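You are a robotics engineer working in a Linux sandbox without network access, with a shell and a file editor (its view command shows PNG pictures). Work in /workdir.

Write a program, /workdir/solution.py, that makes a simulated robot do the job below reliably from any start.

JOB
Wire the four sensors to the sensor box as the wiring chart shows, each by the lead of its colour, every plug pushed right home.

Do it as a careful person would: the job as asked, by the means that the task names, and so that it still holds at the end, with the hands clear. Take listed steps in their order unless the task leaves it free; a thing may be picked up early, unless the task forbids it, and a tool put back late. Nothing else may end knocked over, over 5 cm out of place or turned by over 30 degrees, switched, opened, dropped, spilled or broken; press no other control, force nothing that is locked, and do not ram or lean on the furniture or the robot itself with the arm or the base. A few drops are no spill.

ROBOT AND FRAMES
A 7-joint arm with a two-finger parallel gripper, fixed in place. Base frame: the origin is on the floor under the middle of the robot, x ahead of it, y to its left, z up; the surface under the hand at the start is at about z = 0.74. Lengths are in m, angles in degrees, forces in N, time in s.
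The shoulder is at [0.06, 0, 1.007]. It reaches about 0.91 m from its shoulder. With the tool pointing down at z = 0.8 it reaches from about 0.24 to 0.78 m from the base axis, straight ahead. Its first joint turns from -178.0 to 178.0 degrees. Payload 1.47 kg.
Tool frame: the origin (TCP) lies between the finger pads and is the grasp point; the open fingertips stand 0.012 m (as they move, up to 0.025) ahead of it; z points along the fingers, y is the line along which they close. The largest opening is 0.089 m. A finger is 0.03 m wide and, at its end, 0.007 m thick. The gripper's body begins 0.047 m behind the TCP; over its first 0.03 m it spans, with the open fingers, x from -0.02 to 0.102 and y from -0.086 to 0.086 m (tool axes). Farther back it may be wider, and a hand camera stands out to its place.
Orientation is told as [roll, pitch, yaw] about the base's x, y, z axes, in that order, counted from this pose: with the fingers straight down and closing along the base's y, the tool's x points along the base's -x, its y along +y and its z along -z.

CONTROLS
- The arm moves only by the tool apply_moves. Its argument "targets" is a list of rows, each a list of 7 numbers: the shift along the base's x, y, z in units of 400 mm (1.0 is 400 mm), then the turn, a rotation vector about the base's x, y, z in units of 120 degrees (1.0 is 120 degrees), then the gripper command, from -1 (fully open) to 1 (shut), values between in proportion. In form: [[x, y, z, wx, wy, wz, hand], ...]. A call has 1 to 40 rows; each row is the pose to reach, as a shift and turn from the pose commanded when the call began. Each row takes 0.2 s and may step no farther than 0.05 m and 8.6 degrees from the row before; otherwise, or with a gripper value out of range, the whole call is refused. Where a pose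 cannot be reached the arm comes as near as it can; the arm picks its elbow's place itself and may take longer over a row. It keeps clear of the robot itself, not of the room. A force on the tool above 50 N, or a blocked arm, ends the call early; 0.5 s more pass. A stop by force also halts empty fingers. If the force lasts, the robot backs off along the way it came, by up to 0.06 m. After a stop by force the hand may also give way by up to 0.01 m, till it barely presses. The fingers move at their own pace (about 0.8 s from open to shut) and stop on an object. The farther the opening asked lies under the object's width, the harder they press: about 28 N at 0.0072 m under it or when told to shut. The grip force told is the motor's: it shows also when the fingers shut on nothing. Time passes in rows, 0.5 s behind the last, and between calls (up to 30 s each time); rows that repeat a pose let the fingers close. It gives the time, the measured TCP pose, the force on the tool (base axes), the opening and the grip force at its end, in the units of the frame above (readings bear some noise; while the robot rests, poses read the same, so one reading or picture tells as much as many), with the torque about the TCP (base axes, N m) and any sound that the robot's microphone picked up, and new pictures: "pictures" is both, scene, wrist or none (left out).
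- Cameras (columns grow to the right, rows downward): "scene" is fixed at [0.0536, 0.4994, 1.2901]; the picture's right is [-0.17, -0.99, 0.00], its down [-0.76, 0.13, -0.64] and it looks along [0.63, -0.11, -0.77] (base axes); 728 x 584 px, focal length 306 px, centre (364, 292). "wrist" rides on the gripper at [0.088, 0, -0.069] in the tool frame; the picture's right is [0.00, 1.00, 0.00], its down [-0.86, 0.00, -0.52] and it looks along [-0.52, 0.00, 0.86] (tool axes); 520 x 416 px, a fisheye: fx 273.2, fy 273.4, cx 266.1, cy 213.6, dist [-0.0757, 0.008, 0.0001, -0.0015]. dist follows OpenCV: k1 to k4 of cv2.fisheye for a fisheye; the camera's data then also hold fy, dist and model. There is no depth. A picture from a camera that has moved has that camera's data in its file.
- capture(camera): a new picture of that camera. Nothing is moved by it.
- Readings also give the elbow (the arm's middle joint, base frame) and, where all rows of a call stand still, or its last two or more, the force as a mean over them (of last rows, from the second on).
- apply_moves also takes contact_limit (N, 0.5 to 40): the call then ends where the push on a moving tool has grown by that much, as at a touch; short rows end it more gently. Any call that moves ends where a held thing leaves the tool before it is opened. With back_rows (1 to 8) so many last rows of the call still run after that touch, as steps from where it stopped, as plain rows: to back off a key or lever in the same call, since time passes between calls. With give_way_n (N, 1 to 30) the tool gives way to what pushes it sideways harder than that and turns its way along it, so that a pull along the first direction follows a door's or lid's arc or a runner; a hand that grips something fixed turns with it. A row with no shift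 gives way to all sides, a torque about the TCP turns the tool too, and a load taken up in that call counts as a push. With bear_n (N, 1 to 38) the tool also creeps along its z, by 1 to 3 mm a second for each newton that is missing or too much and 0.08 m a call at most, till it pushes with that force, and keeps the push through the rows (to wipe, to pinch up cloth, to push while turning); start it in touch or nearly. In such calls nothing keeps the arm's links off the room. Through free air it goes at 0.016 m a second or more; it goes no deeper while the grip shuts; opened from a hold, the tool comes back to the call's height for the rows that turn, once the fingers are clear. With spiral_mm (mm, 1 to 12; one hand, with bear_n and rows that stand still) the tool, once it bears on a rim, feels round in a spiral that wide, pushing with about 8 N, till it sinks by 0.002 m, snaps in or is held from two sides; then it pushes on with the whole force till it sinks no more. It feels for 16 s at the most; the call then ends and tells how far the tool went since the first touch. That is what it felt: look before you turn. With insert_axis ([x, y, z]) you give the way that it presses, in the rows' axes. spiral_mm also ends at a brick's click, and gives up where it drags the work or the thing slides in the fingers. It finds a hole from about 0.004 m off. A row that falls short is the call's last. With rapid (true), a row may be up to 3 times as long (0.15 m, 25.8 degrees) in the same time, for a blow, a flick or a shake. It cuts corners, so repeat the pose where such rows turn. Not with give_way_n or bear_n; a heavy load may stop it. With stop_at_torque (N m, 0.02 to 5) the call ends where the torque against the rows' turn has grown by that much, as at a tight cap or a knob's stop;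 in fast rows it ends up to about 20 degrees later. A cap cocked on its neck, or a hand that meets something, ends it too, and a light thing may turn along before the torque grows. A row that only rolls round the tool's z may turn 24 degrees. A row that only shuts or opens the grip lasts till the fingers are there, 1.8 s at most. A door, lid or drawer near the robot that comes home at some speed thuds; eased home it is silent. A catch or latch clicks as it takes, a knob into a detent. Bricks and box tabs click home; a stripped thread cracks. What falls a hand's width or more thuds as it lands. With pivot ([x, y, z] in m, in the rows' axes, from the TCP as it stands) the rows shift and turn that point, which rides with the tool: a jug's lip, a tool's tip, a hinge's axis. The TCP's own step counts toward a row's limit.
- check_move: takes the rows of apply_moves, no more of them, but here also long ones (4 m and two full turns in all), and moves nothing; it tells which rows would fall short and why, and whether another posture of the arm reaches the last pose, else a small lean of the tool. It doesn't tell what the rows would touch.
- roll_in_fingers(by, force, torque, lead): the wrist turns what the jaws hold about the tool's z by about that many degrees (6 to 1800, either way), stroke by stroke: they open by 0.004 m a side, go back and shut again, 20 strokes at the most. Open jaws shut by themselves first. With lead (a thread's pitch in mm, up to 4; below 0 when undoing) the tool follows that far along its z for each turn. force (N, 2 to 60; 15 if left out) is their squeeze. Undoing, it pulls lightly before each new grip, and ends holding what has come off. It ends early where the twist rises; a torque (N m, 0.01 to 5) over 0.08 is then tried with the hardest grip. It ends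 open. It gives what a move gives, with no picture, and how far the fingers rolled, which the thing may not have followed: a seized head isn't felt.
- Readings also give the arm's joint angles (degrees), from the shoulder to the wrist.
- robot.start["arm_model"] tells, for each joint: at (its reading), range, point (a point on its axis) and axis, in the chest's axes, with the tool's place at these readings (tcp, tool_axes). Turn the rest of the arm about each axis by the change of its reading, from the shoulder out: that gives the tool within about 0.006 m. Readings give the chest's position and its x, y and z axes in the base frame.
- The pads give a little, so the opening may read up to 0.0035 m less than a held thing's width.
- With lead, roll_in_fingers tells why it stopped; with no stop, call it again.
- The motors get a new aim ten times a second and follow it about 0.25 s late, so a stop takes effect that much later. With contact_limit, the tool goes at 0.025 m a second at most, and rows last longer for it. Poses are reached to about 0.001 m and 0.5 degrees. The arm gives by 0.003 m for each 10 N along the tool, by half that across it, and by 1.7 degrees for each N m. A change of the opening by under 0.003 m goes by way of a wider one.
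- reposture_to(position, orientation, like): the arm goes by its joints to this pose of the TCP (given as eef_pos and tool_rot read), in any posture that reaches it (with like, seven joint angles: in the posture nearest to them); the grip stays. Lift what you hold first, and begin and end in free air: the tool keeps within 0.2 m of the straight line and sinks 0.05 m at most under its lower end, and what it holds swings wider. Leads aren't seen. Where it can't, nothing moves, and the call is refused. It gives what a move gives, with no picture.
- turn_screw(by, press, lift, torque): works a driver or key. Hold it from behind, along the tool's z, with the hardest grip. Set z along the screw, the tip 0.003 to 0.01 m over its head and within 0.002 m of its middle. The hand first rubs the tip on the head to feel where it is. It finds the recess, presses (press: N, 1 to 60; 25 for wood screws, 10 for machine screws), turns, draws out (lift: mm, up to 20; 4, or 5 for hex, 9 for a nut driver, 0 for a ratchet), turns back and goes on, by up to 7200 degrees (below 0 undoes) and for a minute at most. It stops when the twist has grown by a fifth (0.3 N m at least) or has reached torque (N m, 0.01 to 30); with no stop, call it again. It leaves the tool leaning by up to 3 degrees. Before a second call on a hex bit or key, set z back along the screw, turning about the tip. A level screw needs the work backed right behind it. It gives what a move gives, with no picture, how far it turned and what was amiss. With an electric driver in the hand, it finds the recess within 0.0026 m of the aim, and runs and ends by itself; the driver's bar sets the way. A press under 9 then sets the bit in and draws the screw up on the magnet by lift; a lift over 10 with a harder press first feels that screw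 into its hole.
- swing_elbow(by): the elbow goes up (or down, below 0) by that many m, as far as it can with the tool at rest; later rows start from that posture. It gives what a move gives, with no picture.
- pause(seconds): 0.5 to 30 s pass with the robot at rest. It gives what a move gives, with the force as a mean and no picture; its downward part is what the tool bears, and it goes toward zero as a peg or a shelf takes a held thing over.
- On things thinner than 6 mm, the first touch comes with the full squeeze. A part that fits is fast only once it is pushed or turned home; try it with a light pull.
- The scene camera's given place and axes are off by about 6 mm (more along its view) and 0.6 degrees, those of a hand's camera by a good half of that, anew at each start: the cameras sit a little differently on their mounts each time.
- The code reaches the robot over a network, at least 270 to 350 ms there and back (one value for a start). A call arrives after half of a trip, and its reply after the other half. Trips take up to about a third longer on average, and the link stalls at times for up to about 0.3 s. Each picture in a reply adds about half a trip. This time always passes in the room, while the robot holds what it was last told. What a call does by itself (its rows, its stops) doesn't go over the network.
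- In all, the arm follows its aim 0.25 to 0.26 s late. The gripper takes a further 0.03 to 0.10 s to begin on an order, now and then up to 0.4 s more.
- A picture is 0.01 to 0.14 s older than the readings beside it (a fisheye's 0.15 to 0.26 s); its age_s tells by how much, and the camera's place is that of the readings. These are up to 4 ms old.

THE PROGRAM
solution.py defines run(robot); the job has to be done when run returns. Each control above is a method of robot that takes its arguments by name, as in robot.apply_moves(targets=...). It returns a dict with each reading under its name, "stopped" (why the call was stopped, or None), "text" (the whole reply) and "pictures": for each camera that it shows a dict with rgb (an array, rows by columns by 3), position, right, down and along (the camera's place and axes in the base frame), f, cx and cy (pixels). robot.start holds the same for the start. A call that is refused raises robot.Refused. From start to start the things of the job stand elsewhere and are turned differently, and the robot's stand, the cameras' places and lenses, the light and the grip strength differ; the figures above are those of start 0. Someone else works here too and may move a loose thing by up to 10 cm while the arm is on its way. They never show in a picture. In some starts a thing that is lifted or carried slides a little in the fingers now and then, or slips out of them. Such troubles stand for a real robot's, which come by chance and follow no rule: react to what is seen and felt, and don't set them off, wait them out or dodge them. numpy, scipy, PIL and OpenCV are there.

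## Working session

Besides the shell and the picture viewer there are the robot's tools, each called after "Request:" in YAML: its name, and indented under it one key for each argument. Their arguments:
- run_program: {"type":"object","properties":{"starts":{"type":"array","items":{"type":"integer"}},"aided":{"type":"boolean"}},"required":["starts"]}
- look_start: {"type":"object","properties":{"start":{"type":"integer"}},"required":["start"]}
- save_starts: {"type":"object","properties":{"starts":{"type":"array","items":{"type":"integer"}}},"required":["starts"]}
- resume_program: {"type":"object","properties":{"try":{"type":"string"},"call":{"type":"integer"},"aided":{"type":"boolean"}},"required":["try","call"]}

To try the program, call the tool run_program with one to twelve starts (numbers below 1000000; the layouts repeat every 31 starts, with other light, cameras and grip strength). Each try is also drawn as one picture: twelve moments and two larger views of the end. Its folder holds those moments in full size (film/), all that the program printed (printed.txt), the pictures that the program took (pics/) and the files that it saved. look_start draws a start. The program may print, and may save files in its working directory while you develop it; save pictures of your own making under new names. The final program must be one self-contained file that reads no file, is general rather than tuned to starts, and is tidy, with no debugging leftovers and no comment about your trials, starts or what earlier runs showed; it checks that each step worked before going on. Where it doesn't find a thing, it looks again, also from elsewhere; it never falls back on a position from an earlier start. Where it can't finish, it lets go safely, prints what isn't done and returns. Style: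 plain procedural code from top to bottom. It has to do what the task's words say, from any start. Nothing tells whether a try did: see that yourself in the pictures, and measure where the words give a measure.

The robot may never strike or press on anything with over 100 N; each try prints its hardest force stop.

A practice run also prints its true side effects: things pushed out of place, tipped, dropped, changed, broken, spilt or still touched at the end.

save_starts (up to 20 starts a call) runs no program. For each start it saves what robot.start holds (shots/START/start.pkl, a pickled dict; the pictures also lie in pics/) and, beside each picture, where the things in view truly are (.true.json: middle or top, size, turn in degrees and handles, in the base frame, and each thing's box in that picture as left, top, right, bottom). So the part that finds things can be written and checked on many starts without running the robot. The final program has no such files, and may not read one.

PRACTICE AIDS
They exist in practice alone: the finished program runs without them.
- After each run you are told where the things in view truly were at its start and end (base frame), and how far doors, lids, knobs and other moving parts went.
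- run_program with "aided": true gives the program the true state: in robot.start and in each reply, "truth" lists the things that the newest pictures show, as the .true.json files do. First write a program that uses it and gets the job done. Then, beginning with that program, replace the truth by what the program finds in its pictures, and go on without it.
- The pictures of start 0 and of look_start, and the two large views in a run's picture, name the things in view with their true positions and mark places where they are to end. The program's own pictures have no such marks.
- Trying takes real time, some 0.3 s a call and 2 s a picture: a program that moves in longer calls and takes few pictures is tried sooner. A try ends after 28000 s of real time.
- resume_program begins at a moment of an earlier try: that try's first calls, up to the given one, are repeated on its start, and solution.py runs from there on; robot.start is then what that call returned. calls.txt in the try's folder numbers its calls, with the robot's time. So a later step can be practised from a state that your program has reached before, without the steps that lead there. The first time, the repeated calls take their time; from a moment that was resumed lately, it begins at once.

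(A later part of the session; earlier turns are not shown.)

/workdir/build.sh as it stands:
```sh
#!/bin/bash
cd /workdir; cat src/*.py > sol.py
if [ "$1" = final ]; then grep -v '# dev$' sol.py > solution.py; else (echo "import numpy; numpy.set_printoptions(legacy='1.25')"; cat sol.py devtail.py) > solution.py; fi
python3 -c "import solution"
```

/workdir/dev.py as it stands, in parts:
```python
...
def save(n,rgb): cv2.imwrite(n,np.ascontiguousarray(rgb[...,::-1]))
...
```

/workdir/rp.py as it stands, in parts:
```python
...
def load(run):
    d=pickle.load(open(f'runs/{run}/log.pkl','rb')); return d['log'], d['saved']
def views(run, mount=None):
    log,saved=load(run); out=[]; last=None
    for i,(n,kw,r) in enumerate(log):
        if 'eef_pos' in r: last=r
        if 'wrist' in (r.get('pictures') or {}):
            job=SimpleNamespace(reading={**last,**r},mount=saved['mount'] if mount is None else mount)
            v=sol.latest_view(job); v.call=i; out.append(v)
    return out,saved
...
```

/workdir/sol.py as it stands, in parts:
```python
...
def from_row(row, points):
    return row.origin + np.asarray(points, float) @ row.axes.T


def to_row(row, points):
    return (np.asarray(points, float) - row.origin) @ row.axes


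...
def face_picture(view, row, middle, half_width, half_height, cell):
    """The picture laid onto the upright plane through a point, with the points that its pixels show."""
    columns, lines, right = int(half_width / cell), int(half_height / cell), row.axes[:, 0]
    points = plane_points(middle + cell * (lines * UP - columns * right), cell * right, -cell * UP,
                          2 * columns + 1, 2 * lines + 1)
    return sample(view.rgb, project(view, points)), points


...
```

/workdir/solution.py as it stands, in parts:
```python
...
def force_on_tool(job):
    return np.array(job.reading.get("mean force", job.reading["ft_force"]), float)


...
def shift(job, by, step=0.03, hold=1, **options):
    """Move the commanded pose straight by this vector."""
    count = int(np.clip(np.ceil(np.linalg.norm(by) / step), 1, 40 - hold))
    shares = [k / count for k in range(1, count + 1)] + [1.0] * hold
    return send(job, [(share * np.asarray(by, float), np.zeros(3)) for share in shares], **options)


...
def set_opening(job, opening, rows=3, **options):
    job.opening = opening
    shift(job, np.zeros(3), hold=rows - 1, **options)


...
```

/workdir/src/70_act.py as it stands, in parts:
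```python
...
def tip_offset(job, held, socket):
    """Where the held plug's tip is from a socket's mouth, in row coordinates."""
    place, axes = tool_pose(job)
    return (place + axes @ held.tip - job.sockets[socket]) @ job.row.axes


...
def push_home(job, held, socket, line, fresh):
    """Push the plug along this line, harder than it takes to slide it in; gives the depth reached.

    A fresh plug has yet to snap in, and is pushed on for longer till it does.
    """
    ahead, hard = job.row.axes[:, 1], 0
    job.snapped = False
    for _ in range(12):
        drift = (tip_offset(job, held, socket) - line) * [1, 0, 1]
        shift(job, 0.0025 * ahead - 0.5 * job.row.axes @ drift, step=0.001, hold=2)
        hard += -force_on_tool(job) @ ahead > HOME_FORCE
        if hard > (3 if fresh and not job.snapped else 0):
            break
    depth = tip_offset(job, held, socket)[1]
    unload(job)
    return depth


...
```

Request:
run_program:
  starts: [24,25,26,27,28,29,30,37,40]

```text
start 24: the program ran to its end; ended at 1004 s after 369 calls; force stops 0; side effects: none; picture: runs/017_start24/film.png
truly, at the start (base frame, m): green lead middle [0.694, 0.142, 0.743]; green plug middle [0.582, 0.204, 0.747], turned -132.0 degrees; green plug middle [0.611, 0.239, 0.747], turned 52.0 degrees; yellow lead middle [0.583, 0.118, 0.743]; yellow plug middle [0.466, 0.169, 0.747], turned 60.0 degrees; yellow plug middle [0.491, 0.207, 0.747], turned 57.0 degrees; purple lead middle [0.323, 0.347, 0.743]; purple plug middle [0.389, 0.237, 0.747], turned 43.0 degrees; purple plug middle [0.423, 0.268, 0.747], turned 44.0 degrees; orange lead middle [0.308, 0.472, 0.743]; orange plug middle [0.394, 0.377, 0.747], turned 55.0 degrees; orange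 plug middle [0.422, 0.414, 0.747], turned 53.0 degrees
truly, at the end (base frame, m): green lead middle [0.363, 0.359, 0.763]; green plug middle [0.349, 0.525, 0.78], turned -37.0 degrees; green plug middle [0.529, 0.344, 0.778], turned -22.0 degrees; yellow lead middle [0.356, 0.343, 0.759]; yellow plug middle [0.409, 0.465, 0.78], turned 45.0 degrees; yellow plug middle [0.47, 0.404, 0.78], turned 133.0 degrees; purple lead middle [0.504, 0.195, 0.76]; purple plug middle [0.621, 0.253, 0.78], turned 75.0 degrees; purple plug middle [0.559, 0.315, 0.78], turned -137.0 degrees; orange lead middle [0.516, 0.209, 0.759]; orange plug middle [0.681, 0.193, 0.78], turned -29.0 degrees; orange plug middle [0.5, 0.374, 0.78], turned 70.0 degrees; blue case middle [0.75, 0.007, 0.748], turned -42.0 degrees; orange case middle [0.834, 0.092, 0.748], turned -49.0 degrees
truly, parts that move: brown mailer left inner wall turns from 90 (shut) to 0 (open) degrees: -0 at the start, -0 to -0 on the way, -0 at the end; brown mailer left wall top turns from 90 (shut) to 0 (open) degrees: -0 at the start, -0 to -0 on the way, -0 at the end
0 yellow FLOW [  73. -190.    7.] 101 0.0 
1 yellow BOX 1 [ 48. -75.   5.] -33 0.0 
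2 orange TRAY [-72. -86.   7.] -82 0.0 
3 orange BOX 2 [ 72. -58.   7.] 30 0.0 
4 green DOOR [131. -81.   7.] 95 0.0 
5 green BOX 3 [-103.  -77.    5.] -19 0.0 
   peck 0 -1.2
6 purple AIR [  23. -194.    6.] -94 0.0 
7 purple BOX 4 [ 36. -54.   7.] 28 0.0 
8 press [0, 1, 2, 3, 4, 5, 6, 7] []
9 All four sensors are wired to the box.
[-0.8, -0.1, 0.0, -0.7, -0.4, -1.1, 0.7, -0.2] 0.57
cpu 55

start 25: the program ran to its end; ended at 1032 s after 378 calls; force stops 0; side effects: none; picture: runs/017_start25/film.png
truly, at the start (base frame, m): green lead middle [0.494, 0.271, 0.743]; green plug middle [0.378, 0.325, 0.747], turned -128.0 degrees; green plug middle [0.404, 0.363, 0.747], turned 56.0 degrees; yellow lead middle [0.432, 0.115, 0.743]; yellow plug middle [0.352, 0.216, 0.747], turned 32.0 degrees; yellow plug middle [0.393, 0.237, 0.747], turned 29.0 degrees; purple lead middle [0.171, 0.424, 0.743]; purple plug middle [0.226, 0.309, 0.747], turned 37.0 degrees; purple plug middle [0.264, 0.336, 0.747], turned 39.0 degrees; orange lead middle [0.266, 0.51, 0.743]; orange plug middle [0.318, 0.394, 0.747], turned 33.0 degrees; orange plug middle [0.357, 0.418, 0.747], turned 32.0 degrees
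truly, at the end (base frame, m): green lead middle [0.258, 0.395, 0.759]; green plug middle [0.243, 0.561, 0.78], turned 126.0 degrees; green plug middle [0.424, 0.38, 0.78], turned 130.0 degrees; yellow lead middle [0.248, 0.381, 0.759]; yellow plug middle [0.303, 0.501, 0.78], turned -42.0 degrees; yellow plug middle [0.364, 0.439, 0.78], turned -64.0 degrees; purple lead middle [0.397, 0.231, 0.762]; purple plug middle [0.515, 0.288, 0.78], turned -47.0 degrees; purple plug middle [0.453, 0.35, 0.779], turned -134.0 degrees; orange lead middle [0.409, 0.242, 0.771]; orange plug middle [0.575, 0.228, 0.78], turned -45.0 degrees; orange plug middle [0.394, 0.409, 0.78], turned 133.0 degrees; blue case middle [0.643, 0.042, 0.748], turned -42.0 degrees; orange case middle [0.728, 0.127, 0.748], turned -49.0 degrees
truly, parts that move: brown mailer left inner wall turns from 90 (shut) to 0 (open) degrees: -0 at the start, -0 to -0 on the way, -0 at the end; brown mailer left wall top turns from 90 (shut) to 0 (open) degrees: -0 at the start, -0 to -0 on the way, -0 at the end
0 purple BOX 4 [ -35. -165.    6.] -99 0.0 
1 purple AIR [250. -72.   6.] -35 0.0 
2 green DOOR [  0. -93.   7.] 100 0.0 
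3 green BOX 3 [ -4. -98.   7.] -47 0.0 
4 orange TRAY [-39. -88.   7.] -103 0.0 
5 orange BOX 2 [ 91. -26.   7.] 14 0.0 
6 yellow BOX 1 [  74. -131.    6.] 73 0.0 
   carry stopped stopped in row 7: the force on the tool changed by [ 110. -126.  174.]
   aside [-116.  -70.    0.] 25
   held back
7 yellow BOX 1 [  74. -123.   29.] 76 0.0 
8 yellow FLOW [-170.  -20.    7.] 7 1.0 
9 press [0, 1, 2, 3, 4, 5, 6, 7] []
10 All four sensors are wired to the box.
[0.3, -0.3, -0.9, -0.7, -0.7, -0.3, -0.6, -0.7] 0.56
cpu 55

start 26: the program ran to its end; ended at 1037 s after 381 calls; force stops 0; side effects: none; picture: runs/017_start26/film.png
truly, at the start (base frame, m): green lead middle [0.62, 0.186, 0.743]; green plug middle [0.519, 0.261, 0.747], turned -144.0 degrees; green plug middle [0.548, 0.294, 0.747], turned 43.0 degrees; yellow lead middle [0.536, 0.138, 0.743]; yellow plug middle [0.427, 0.216, 0.747], turned -136.0 degrees; yellow plug middle [0.467, 0.238, 0.747], turned -133.0 degrees; purple lead middle [0.191, 0.466, 0.743]; purple plug middle [0.258, 0.357, 0.747], turned 43.0 degrees; purple plug middle [0.292, 0.388, 0.747], turned -145.0 degrees; orange lead middle [0.357, 0.485, 0.743]; orange plug middle [0.4, 0.366, 0.747], turned 28.0 degrees; orange plug middle [0.441, 0.386, 0.747], turned 27.0 degrees; blue case middle [0.714, 0.042, 0.748], turned -42.0 degrees
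truly, at the end (base frame, m): green lead middle [0.336, 0.39, 0.765]; green plug middle [0.313, 0.561, 0.78], turned -45.0 degrees; green plug middle [0.494, 0.38, 0.78], turned -45.0 degrees; yellow lead middle [0.319, 0.383, 0.755]; yellow plug middle [0.373, 0.501, 0.78], turned 102.0 degrees; yellow plug middle [0.435, 0.439, 0.78], turned -158.0 degrees; purple lead middle [0.465, 0.234, 0.761]; purple plug middle [0.585, 0.288, 0.78], turned -180.0 degrees; purple plug middle [0.524, 0.35, 0.78], turned 138.0 degrees; orange lead middle [0.481, 0.241, 0.767]; orange plug middle [0.646, 0.228, 0.78], turned -141.0 degrees; orange plug middle [0.465, 0.409, 0.78], turned 138.0 degrees; blue case middle [0.714, 0.042, 0.748], turned -42.0 degrees; orange case middle [0.799, 0.127, 0.748], turned -49.0 degrees
truly, parts that move: brown mailer left inner wall turns from 90 (shut) to 0 (open) degrees: -0 at the start, -0 to -0 on the way, -0 at the end; brown mailer left outer wall turns from 90 (shut) to 0 (open) degrees: -0 at the start, -0 to -0 on the way, -0 at the end; brown mailer left wall top turns from 90 (shut) to 0 (open) degrees: -0 at the start, -0 to -0 on the way, -0 at the end
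0 purple AIR [-104. -200.    5.] -93 0.0 
1 purple BOX 4 [-101. -108.    7.] 55 0.0 
2 orange TRAY [ -10. -100.    7.] -108 0.0 
3 orange BOX 2 [ -14. -104.    7.] 38 0.0 
4 yellow BOX 1 [  75. -136.    7.] 93 0.0 
   nose (0, 0, 0) [5.1 0.  1.9]
5 yellow FLOW [-215.  -48.    7.] 25 0.0 
6 cable green [191. -84.   5.] 0.042 1.3
   aside [-119. -113.    0.] 0
7 green DOOR [ -53. -212.    7.] 61 0.0 
8 green BOX 3 [ 30. -14.   6.] -35 3.4 R
   no nose 0.0151
   peck 0 -1.2
9 press [0, 1, 2, 3, 4, 5, 6, 7] []
10 All four sensors are wired to the box.
[0.8, 1.4, 0.9, 0.9, 1.0, 0.9, 0.8, 0.4] 0.6
cpu 61

start 27: the program ran to its end; ended at 1078 s after 392 calls; force stops 0; side effects: none; picture: runs/017_start27/film.png
truly, at the start (base frame, m): green lead middle [0.669, 0.252, 0.743]; green plug middle [0.548, 0.288, 0.747], turned -114.0 degrees; green plug middle [0.565, 0.33, 0.747], turned 68.0 degrees; yellow lead middle [0.602, 0.153, 0.743]; yellow plug middle [0.483, 0.201, 0.747], turned 62.0 degrees; yellow plug middle [0.508, 0.24, 0.747], turned 58.0 degrees; purple lead middle [0.212, 0.488, 0.743]; purple plug middle [0.304, 0.4, 0.747], turned 57.0 degrees; purple plug middle [0.33, 0.438, 0.747], turned 76.0 degrees; orange lead middle [0.381, 0.475, 0.743]; orange plug middle [0.402, 0.349, 0.747], turned 22.0 degrees; orange plug middle [0.445, 0.365, 0.747], turned 21.0 degrees; blue case middle [0.75, 0.078, 0.748], turned -42.0 degrees
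truly, at the end (base frame, m): green lead middle [0.363, 0.43, 0.764]; green plug middle [0.349, 0.596, 0.78], turned -61.0 degrees; green plug middle [0.53, 0.415, 0.78], turned 132.0 degrees; yellow lead middle [0.351, 0.42, 0.758]; yellow plug middle [0.409, 0.536, 0.78], turned -42.0 degrees; yellow plug middle [0.47, 0.474, 0.78], turned -41.0 degrees; purple lead middle [0.502, 0.267, 0.767]; purple plug middle [0.559, 0.385, 0.78], turned 135.0 degrees; purple plug middle [0.621, 0.324, 0.779], turned 130.0 degrees; orange lead middle [0.516, 0.28, 0.757]; orange plug middle [0.681, 0.264, 0.779], turned -159.0 degrees; orange plug middle [0.5, 0.445, 0.78], turned -147.0 degrees; blue case middle [0.75, 0.078, 0.748], turned -42.0 degrees; orange case middle [0.834, 0.163, 0.748], turned -49.0 degrees
truly, parts that move: brown mailer left inner wall turns from 90 (shut) to 0 (open) degrees: -0 at the start, -0 to -0 on the way, -0 at the end; brown mailer left wall top turns from 90 (shut) to 0 (open) degrees: -0 at the start, -0 to -0 on the way, -0 at the end
0 yellow BOX 1 [ 102. -161.    7.] 102 0.0 
1 yellow FLOW [-272.  -77.    6.] 35 0.0 
2 orange BOX 2 [  21. -122.    6.] -115 0.0 
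3 orange TRAY [ 190. -101.    6.] -51 0.0 
4 green DOOR [  98. -104.    7.] 113 0.0 
5 green BOX 3 [ 30. -97.  16.] -62 0.8 
6 cable purple [-178. -186.    5.] 0.027 0.5
   aside [137.  -5.   0.] -25
7 purple BOX 4 [  34. -156.    6.] -66 0.0 
8 cable purple [  71. -194.    5.] 0.085 2.6
   aside [2. 7. 0.] 25
9 purple AIR [153. -59.   6.] -36 0.0 
10 press [0, 1, 2, 3, 4, 5, 6, 7] []
11 All four sensors are wired to the box.
[0.0, -0.2, 0.2, 0.0, 0.3, 0.4, 1.3, 0.2] 0.58
cpu 63

start 28: the program ran to its end; ended at 1189 s after 453 calls; force stops 0; side effects: none; picture: runs/017_start28/film.png
truly, at the start (base frame, m): green lead middle [0.521, 0.252, 0.743]; green plug middle [0.424, 0.336, 0.747], turned -144.0 degrees; green plug middle [0.46, 0.364, 0.747], turned 40.0 degrees; yellow lead middle [0.508, 0.177, 0.743]; yellow plug middle [0.399, 0.244, 0.747], turned 52.0 degrees; yellow plug middle [0.43, 0.278, 0.747], turned 49.0 degrees; purple lead middle [0.176, 0.57, 0.743]; purple plug middle [0.249, 0.464, 0.747], turned -136.0 degrees; purple plug middle [0.281, 0.496, 0.747], turned -136.0 degrees; orange lead middle [0.212, 0.432, 0.743]; orange plug middle [0.322, 0.367, 0.747], turned 72.0 degrees; orange plug middle [0.338, 0.41, 0.747], turned 71.0 degrees
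truly, at the end (base frame, m): green lead middle [0.293, 0.429, 0.764]; green plug middle [0.278, 0.596, 0.78], turned 134.0 degrees; green plug middle [0.459, 0.415, 0.78], turned 82.0 degrees; yellow lead middle [0.284, 0.416, 0.759]; yellow plug middle [0.338, 0.536, 0.78], turned 129.0 degrees; yellow plug middle [0.4, 0.474, 0.78], turned 79.0 degrees; purple lead middle [0.43, 0.271, 0.757]; purple plug middle [0.55, 0.324, 0.78], turned 87.0 degrees; purple plug middle [0.489, 0.385, 0.78], turned -19.0 degrees; orange lead middle [0.445, 0.278, 0.763]; orange plug middle [0.61, 0.264, 0.78], turned 90.0 degrees; orange plug middle [0.429, 0.445, 0.78], turned 136.0 degrees; blue case middle [0.679, 0.078, 0.748], turned -42.0 degrees; orange case middle [0.764, 0.163, 0.748], turned -49.0 degrees
truly, parts that move: brown mailer left inner wall turns from 90 (shut) to 0 (open) degrees: -0 at the start, -0 to -0 on the way, -0 at the end; brown mailer left wall top turns from 90 (shut) to 0 (open) degrees: -0 at the start, -0 to -0 on the way, -0 at the end; brown mailer left outer wall turns from 90 (shut) to 0 (open) degrees: -0 at the start, -0 to -0 on the way, -0 at the end
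0 yellow FLOW [  73. -181.    7.] 92 0.0 
1 yellow BOX 1 [  67. -109.    7.] -55 0.4 
2 green DOOR [ 27. -93.   6.] 83 0.0 
3 green BOX 3 [-107. -106.    4.] -33 3.9 R
   short 0.0059
4 cable green [-171. -189.   12.] 0.052 1.5
   aside [144.  47.   0.] 0
5 green BOX 3 [ 45. -65.   5.] -44 0.0 
6 cable orange [-113. -132.    4.] 0.034 0.5
   aside [ 49. -64.   0.] -25
   held back
7 purple BOX 4 [-135.  -85.    7.] -90 0.0 
   peck 0 -1.2
8 purple AIR [213. -55.   6.] -25 0.0 
9 orange BOX 2 [   4. -154.    3.] -82 6.4 R
   no nose 0.0153
   peck 0 -4.6
10 orange TRAY [ 246. -106.    6.] -48 0.0 
11 press [0, 1, 2, 3, 4, 5, 6, 7] []
12 All four sensors are wired to the box.
[-0.5, -0.8, -0.0, -0.6, 1.0, 0.1, -0.4, -0.4] 0.56
cpu 76

start 29: the program ran to its end; ended at 1099 s after 414 calls; force stops 0; side effects: none; picture: runs/017_start29/film.png
truly, at the start (base frame, m): green lead middle [0.601, 0.151, 0.745]; green plug middle [0.512, 0.244, 0.748], turned 22.0 degrees; green plug middle [0.553, 0.271, 0.747], turned 33.0 degrees; yellow lead middle [0.532, 0.232, 0.743]; yellow plug middle [0.406, 0.256, 0.747], turned 70.0 degrees; yellow plug middle [0.423, 0.299, 0.747], turned 70.0 degrees; purple lead middle [0.21, 0.394, 0.743]; purple plug middle [0.303, 0.307, 0.747], turned 60.0 degrees; purple plug middle [0.329, 0.345, 0.747], turned -125.0 degrees; orange lead middle [0.284, 0.444, 0.743]; orange plug middle [0.395, 0.379, 0.747], turned 73.0 degrees; orange plug middle [0.41, 0.423, 0.747], turned 72.0 degrees; blue case middle [0.714, 0.042, 0.748], turned -42.0 degrees; brown mailer left inner wall middle [0.798, -0.019, 0.741], turned to -0.0 degrees (shut 90.0, open 0.0); brown mailer left front ear middle [0.795,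 -0.122, 0.741], turned to -0.0 degrees (shut 90.0, open 0.0); brown mailer left wall top middle [0.82, -0.04, 0.741], turned to -0.0 degrees (shut 90.0, open 0.0)
truly, at the end (base frame, m): green lead middle [0.328, 0.395, 0.762]; green plug middle [0.313, 0.561, 0.78], turned -42.0 degrees; green plug middle [0.494, 0.38, 0.78], turned 132.0 degrees; yellow lead middle [0.315, 0.384, 0.761]; yellow plug middle [0.373, 0.501, 0.78], turned 156.0 degrees; yellow plug middle [0.435, 0.439, 0.78], turned 137.0 degrees; purple lead middle [0.466, 0.233, 0.76]; purple plug middle [0.585, 0.288, 0.78], turned 139.0 degrees; purple plug middle [0.524, 0.35, 0.78], turned 135.0 degrees; orange lead middle [0.48, 0.245, 0.76]; orange plug middle [0.646, 0.228, 0.78], turned -48.0 degrees; orange plug middle [0.465, 0.409, 0.78], turned 131.0 degrees; blue case middle [0.714, 0.042, 0.748], turned -42.0 degrees; orange case middle [0.799, 0.127, 0.748], turned -49.0 degrees
truly, parts that move: brown mailer left inner wall turns from 90 (shut) to 0 (open) degrees: -0 at the start, -0 to -0 on the way, -0 at the end; brown mailer left front ear turns from 90 (shut) to 0 (open) degrees: -0 at the start, -0 to -0 on the way, -0 at the end; brown mailer left wall top turns from 90 (shut) to 0 (open) degrees: -0 at the start, -0 to -0 on the way, -0 at the end
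0 orange BOX 2 [-46. -34.   7.] -63 0.0 
1 orange TRAY [ 55. -50.   5.] -17 0.0 
2 green DOOR [104. -95.   7.] 76 0.8 
   short 0.0041
3 purple AIR [ -42. -174.    6.] -70 3.4 R
4 purple BOX 4 [-87. -97.   6.] 49 0.0 
5 cable green [ 226. -126.    4.] 0.069 2.0
   aside [-185.  -52.    0.] 0
6 green DOOR [ -69. -147.    7.] 52 0.0 
7 green BOX 3 [-41. -50.   6.] -24 0.0 
8 yellow FLOW [  12. -185.    7.] 89 0.1 
9 yellow BOX 1 [ -50. -140.    6.] -49 4.3 R
10 press [0, 1, 2, 3, 4, 5, 6, 7] []
   press 1 2.1 False
   press 3 4.3 False
11 All four sensors are wired to the box.
[-0.6, -0.6, -0.2, -0.2, -1.0, -0.8, -0.5, -0.5] 0.57
cpu 67

start 30: the program ran to its end; ended at 1166 s after 446 calls; force stops 0; side effects: none; picture: runs/017_start30/film.png
truly, at the start (base frame, m): green lead middle [0.584, 0.231, 0.743]; green plug middle [0.492, 0.32, 0.747], turned -145.0 degrees; green plug middle [0.529, 0.347, 0.747], turned 37.0 degrees; yellow lead middle [0.486, 0.248, 0.743]; yellow plug middle [0.378, 0.318, 0.747], turned -151.0 degrees; yellow plug middle [0.41, 0.351, 0.747], turned 50.0 degrees; purple lead middle [0.179, 0.541, 0.743]; purple plug middle [0.247, 0.433, 0.747], turned 43.0 degrees; purple plug middle [0.281, 0.463, 0.747], turned -163.0 degrees; orange lead middle [0.354, 0.566, 0.743]; orange plug middle [0.397, 0.45, 0.747], turned 23.0 degrees; orange plug middle [0.439, 0.467, 0.747], turned 22.0 degrees
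truly, at the end (base frame, m): green lead middle [0.329, 0.465, 0.759]; green plug middle [0.313, 0.631, 0.78], turned -40.0 degrees; green plug middle [0.494, 0.45, 0.78], turned 167.0 degrees; yellow lead middle [0.328, 0.446, 0.76]; yellow plug middle [0.373, 0.571, 0.78], turned -81.0 degrees; yellow plug middle [0.435, 0.51, 0.78], turned 137.0 degrees; purple lead middle [0.471, 0.299, 0.761]; purple plug middle [0.585, 0.359, 0.78], turned -44.0 degrees; purple plug middle [0.524, 0.421, 0.78], turned 130.0 degrees; orange lead middle [0.484, 0.311, 0.762]; orange plug middle [0.645, 0.299, 0.78], turned 43.0 degrees; orange plug middle [0.465, 0.48, 0.78], turned 137.0 degrees; blue case middle [0.714, 0.113, 0.748], turned -42.0 degrees; orange case middle [0.799, 0.198, 0.748], turned -49.0 degrees
truly, parts that move: brown mailer left inner wall turns from 90 (shut) to 0 (open) degrees: -0 at the start, -0 to -0 on the way, -0 at the end; brown mailer left wall top turns from 90 (shut) to 0 (open) degrees: -0 at the start, -0 to -0 on the way, -0 at the end
0 green BOX 3 [ 92. -61.   7.] 81 0.0 
   peck 0 -1.2
1 green DOOR [-114.  -81.    6.] 33 0.0 
2 orange TRAY [-24. -96.   7.] -113 0.0 
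3 orange BOX 2 [122. -37.   6.] 11 1.0 
4 yellow FLOW [  -3. -196.    6.] 91 0.0 
5 yellow BOX 1 [ -51. -116.    5.] -39 3.3 R
   peck 0 -1.2
6 cable purple [-196. -198.    5.] 0.029 0.5
   aside [137.   6.   0.] 0
7 purple AIR [  27. -194.    6.] -76 1.2 
8 purple BOX 4 [  57. -123.    7.] 37 6.1 R
   width 0.0049
9 cable purple [ 150. -204.    6.] 0.091 2.8
   aside [7. 4. 0.] -25
10 purple BOX 4 [ 92. -72.   7.] 17 0.0 
11 press [0, 1, 2, 3, 4, 5, 6, 7] []
12 All four sensors are wired to the box.
[-0.1, -0.3, 0.3, -0.0, -0.0, -0.2, 0.8, 1.3] 0.57
cpu 57

start 37: the program ran to its end; ended at 1275 s after 473 calls; force stops 0; side effects: none; picture: runs/017_start37/film.png
truly, at the start (base frame, m): green lead middle [0.602, 0.065, 0.745]; green plug middle [0.53, 0.171, 0.748], turned -141.0 degrees; green plug middle [0.573, 0.189, 0.747], turned -157.0 degrees; yellow lead middle [0.537, 0.102, 0.743]; yellow plug middle [0.423, 0.154, 0.747], turned 52.0 degrees; yellow plug middle [0.447, 0.195, 0.747], turned 153.0 degrees; purple lead middle [0.215, 0.372, 0.743]; purple plug middle [0.276, 0.259, 0.747], turned 40.0 degrees; purple plug middle [0.312, 0.288, 0.747], turned -149.0 degrees; orange lead middle [0.354, 0.441, 0.743]; orange plug middle [0.401, 0.331, 0.747], turned 20.0 degrees; orange plug middle [0.445, 0.346, 0.747], turned 20.0 degrees
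truly, at the end (base frame, m): green lead middle [0.363, 0.29, 0.759]; green plug middle [0.349, 0.455, 0.78], turned 131.0 degrees; green plug middle [0.529, 0.274, 0.78], turned 129.0 degrees; yellow lead middle [0.345, 0.285, 0.763]; yellow plug middle [0.409, 0.394, 0.78], turned -178.0 degrees; yellow plug middle [0.47, 0.333, 0.78], turned 133.0 degrees; purple lead middle [0.501, 0.127, 0.759]; purple plug middle [0.621, 0.182, 0.78], turned -60.0 degrees; purple plug middle [0.559, 0.244, 0.78], turned 138.0 degrees; orange lead middle [0.523, 0.133, 0.763]; orange plug middle [0.681, 0.122, 0.78], turned 136.0 degrees; orange plug middle [0.5, 0.303, 0.78], turned 136.0 degrees; blue case middle [0.75, -0.064, 0.748], turned -42.0 degrees; orange case middle [0.834, 0.021, 0.748], turned -49.0 degrees
truly, parts that move: brown mailer left inner wall turns from 90 (shut) to 0 (open) degrees: -0 at the start, -0 to -0 on the way, -0 at the end; brown mailer left wall top turns from 90 (shut) to 0 (open) degrees: -0 at the start, -0 to -0 on the way, -0 at the end
0 purple AIR [-122. -209.    6.] -96 0.0 
1 purple BOX 4 [-101. -111.    6.] 53 0.0 
2 green DOOR [ 69. -81.   7.] 73 1.3 
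   nose (0, 0, 0) [ 3.8 -0.1  1.4]
3 green BOX 3 [-63. -81.   7.] -36 0.0 
4 yellow FLOW [   4. -179.    7.] 96 0.0 
5 cable yellow [-135. -209.    4.] 0.099 3.1
   aside [20.  1.  0.] -25
6 yellow BOX 1 [ -21. -118.   18.] -20 0.5 
7 orange TRAY [-87. -78.   5.] -116 3.9 R
   no hole [ 0.1 -2.4 -4.7]
   aside [  1. -17.   0.] -50
8 orange TRAY [261. -55.   6.] -41 0.0 
9 cable orange [  95. -142.   18.] 0.075 2.4
   aside [157. -56.   0.] 0
10 orange BOX 2 [ 147. -102.    7.] 38 3.7 
   nose (0, 0, 0) [ 3.6 -0.2  1.3]
11 press [0, 1, 2, 3, 4, 5, 6, 7] []
12 All four sensors are wired to the box.
[0.3, 0.6, -0.5, -0.9, -0.8, -0.5, 0.2, -0.4] 0.6
cpu 57

start 40: the program ran to its end; ended at 1004 s after 368 calls; force stops 0; side effects: none; picture: runs/017_start40/film.png
truly, at the start (base frame, m): green lead middle [0.502, 0.261, 0.745]; green plug middle [0.416, 0.353, 0.747], turned -146.0 degrees; green plug middle [0.45, 0.381, 0.747], turned -146.0 degrees; yellow lead middle [0.486, 0.189, 0.745]; yellow plug middle [0.368, 0.244, 0.747], turned 53.0 degrees; yellow plug middle [0.397, 0.279, 0.747], turned 55.0 degrees; purple lead middle [0.232, 0.421, 0.743]; purple plug middle [0.3, 0.312, 0.747], turned 43.0 degrees; purple plug middle [0.334, 0.343, 0.747], turned 45.0 degrees; orange lead middle [0.257, 0.586, 0.743]; orange plug middle [0.296, 0.464, 0.747], turned 30.0 degrees; orange plug middle [0.337, 0.486, 0.747], turned 29.0 degrees
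truly, at the end (base frame, m): green lead middle [0.293, 0.43, 0.76]; green plug middle [0.278, 0.596, 0.78], turned 131.0 degrees; green plug middle [0.459, 0.415, 0.78], turned 130.0 degrees; yellow lead middle [0.28, 0.419, 0.76]; yellow plug middle [0.338, 0.536, 0.78], turned -42.0 degrees; yellow plug middle [0.399, 0.474, 0.78], turned 91.0 degrees; purple lead middle [0.431, 0.268, 0.76]; purple plug middle [0.55, 0.324, 0.78], turned -50.0 degrees; purple plug middle [0.489, 0.385, 0.78], turned -44.0 degrees; orange lead middle [0.448, 0.276, 0.764]; orange plug middle [0.61, 0.264, 0.78], turned 135.0 degrees; orange plug middle [0.429, 0.445, 0.78], turned 137.0 degrees; blue case middle [0.679, 0.078, 0.748], turned -42.0 degrees; orange case middle [0.764, 0.163, 0.748], turned -49.0 degrees
truly, parts that move: brown mailer left inner wall turns from 90 (shut) to 0 (open) degrees: -0 at the start, -0 to -0 on the way, -0 at the end; brown mailer left wall top turns from 90 (shut) to 0 (open) degrees: -0 at the start, -0 to -0 on the way, -0 at the end
0 green DOOR [  8. -86.   7.] 79 0.0 
1 green BOX 3 [-42. -62.   6.] -28 0.0 
2 purple BOX 4 [  11. -158.    6.] -93 1.0 
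3 purple AIR [240. -73.   6.] -39 0.0 
4 yellow BOX 1 [   6. -178.    7.] 134 1.5 
5 yellow FLOW [-280. -102.    6.] 45 0.0 
6 cable orange [-189.  -79.    5.] 0.034 0.6
   aside [ 135. -100.    0.] 0
7 orange TRAY [   3. -247.    7.] -149 0.0 
8 orange BOX 2 [101. -61.   4.] 34 0.2 
9 press [0, 1, 2, 3, 4, 5, 6, 7] []
10 All four sensors are wired to the box.
[-0.4, -0.1, 0.7, 0.5, -0.5, 0.0, -0.4, -0.4] 0.59
cpu 57
```

```bash
cd /workdir && ls runs/017_start24 runs/017_start24/film; ls runs/017_start24/pics | tail -4; cat > t.py <<'E'
from rp import *
run='017_start24'
log,sv=load(run); row=sv['row']
idx=[i for i,(n,kw,r) in enumerate(log) if 'eef_pos' in r and abs(sol.to_row(row,r['eef_pos'])[0]-0.021)<0.006 and sol.to_row(row,r['eef_pos'])[2]<0.07 and sol.to_row(row,r['eef_pos'])[1]>-0.04]
for i in idx:
    r=log[i][2]; print(' ',i,(sol.to_row(row,r['eef_pos'])*1000).round(1),(np.array(r.get('mean force',r['ft_force']))@row.axes).round(1),r['gripper_width'],r.get('heard') or '')
V,_=views(run)
ims=[sol.face_picture(v,row,sol.from_row(row,[0,-0.015,0.04]),0.1,0.04,0.0002)[0] for v in (V[-3],V[-1])]
save('v/a.png',np.vstack(ims).astype(np.uint8))
E
python3 t.py
```

```text
runs/017_start24:
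calls.txt
film
film.png
log.pkl
pics
printed.txt
solution.py

runs/017_start24/film:
00_0s.png
01_24s.png
02_56s.png
03_131s.png
04_172s.png
05_218s.png
06_306s.png
07_382s.png
08_492s.png
09_668s.png
10_826s.png
11_1004s.png
413_wrist.json
413_wrist.png
414_wrist.json
414_wrist.png
  173 [ 20.5 -39.7  60.2] [ 0.7  0.1 -2.4] 0.015 
  179 [ 20.5 -39.9  63. ] [ 0.2 -0.5  0.8] 0.015 
  182 [ 20.8 -36.   60. ] [-0.8 -6.6  2.8] 0.015 
  183 [ 20.8 -34.9  59.7] [-0.6 -9.7  3.5] 0.015 
  184 [ 20.8 -34.3  59.1] [ -0.4 -11.5   3.5] 0.015 
  185 [ 20.7 -33.2  58.2] [  0.  -15.1   3.6] 0.015 
  186 [ 20.5 -30.3  58.6] [  0.1 -13.    2.2] 0.015 snap
  187 [ 20.6 -29.8  58.8] [  0.1 -17.    2.4] 0.015 
  188 [ 20.5 -29.8  58.7] [ 1.7 -5.8 -2.7] 0.015 
  189 [ 20.6 -30.1  59. ] [ 1.4 -2.1 -4.6] 0.015 
  190 [ 20.5 -30.1  59.1] [ 0.1 -0.2  0.1] 0.0257 
  313 [ 21.  -28.3  60.8] [ 0.4 -0.9 -0.1] 0.0254 
  314 [ 20.8 -28.5  60.8] [-0.3 -0.1  0.1] 0.015 
  315 [ 20.8 -28.4  60.8] [-0.8 -3.5  1.3] 0.015 
  316 [ 20.9 -28.2  60.7] [-0.5 -9.2  3.9] 0.015 
  317 [ 21.1 -27.9  60.3] [ -1.5 -15.5   6.2] 0.015 
  318 [ 21.  -27.8  60.3] [ -1.2 -18.6   7.3] 0.015 
  319 [ 21.  -27.9  60.2] [ 0.6 -5.1 -3. ] 0.015 
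  320 [ 21.  -28.1  60.3] [ 0.9 -2.4 -3.2] 0.015 
  321 [ 21.  -28.1  60.3] [ 0.3 -0.1 -0. ] 0.0254 
```

View /workdir/v/a.png

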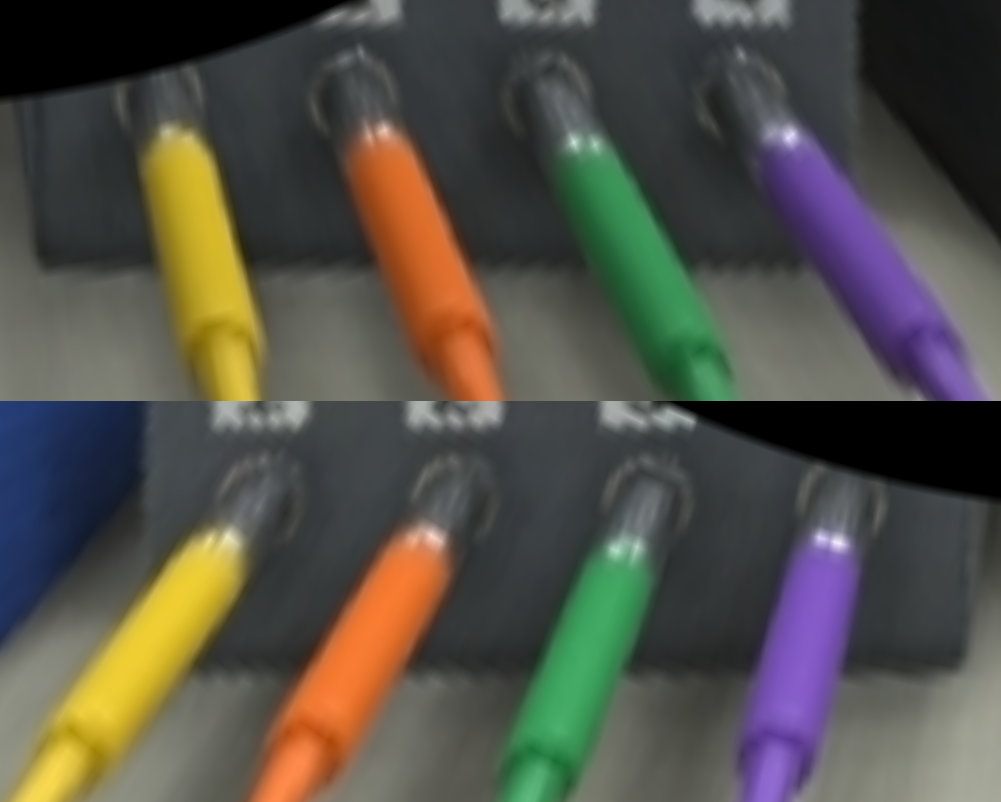

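```bash
cd /workdir && cp -r src src_017 && python3 - <<'E'
def edit(p,*pairs):
    s=open(p).read()
    for a,b in pairs:
        assert s.count(a)==1,(p,a)
        s=s.replace(a,b)
    open(p,'w').write(s)
edit('src/70_act.py',
('''        drift = (tip_offset(job, held, socket) - line) * [1, 0, 1]
        shift(job, 0.0025 * ahead - 0.5 * job.row.axes @ drift, step=0.001, hold=2)
''','''        aside = 0.0003 * force_on_tool(job) @ job.row.axes - 0.4 * (tip_offset(job, held, socket) - line)
        shift(job, job.row.axes @ [aside[0], 0.0025, aside[2]], step=0.001, hold=2)
'''),
('''    """Push the plug along this line, harder than it takes to slide it in; gives the depth reached.
''','''    """Push the plug along this line, yielding to the sides, harder than it takes to slide in; gives the depth.
'''))
E
./build.sh final; cp solution.py final_017.py; ./build.sh
cat > droptail.py <<'E'

# ---- development only: drop the plug on the way
import inspect as _inspect
_real_move = move
_drop = SimpleNamespace(n=0, rng=None, when=None)
def move(job, poses, *a, **kw):
    caller = _inspect.stack()[1].function
    if caller in ("carry", "carry_hanging") and _inspect.stack()[2].function == "plug_in":
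        if _drop.rng is None:
            _drop.rng = np.random.default_rng(int(abs(job.mount[0]) * 1e9))
            _drop.when = {int(_drop.rng.integers(0, 3)), int(_drop.rng.integers(4, 9))}
        _drop.n += 1
        if _drop.n - 1 in _drop.when:
            k = int(_drop.rng.integers(2, len(poses)))
            if _real_move(job, poses[:k], *a, **kw):
                print("   DROP", caller, k)
                set_opening(job, 0.03); set_opening(job, 0.0, rows=4)
            return False
    return _real_move(job, poses, *a, **kw)
E
cat droptail.py >> solution.py; python3 -c "import solution"
```

```text
(no output)
```

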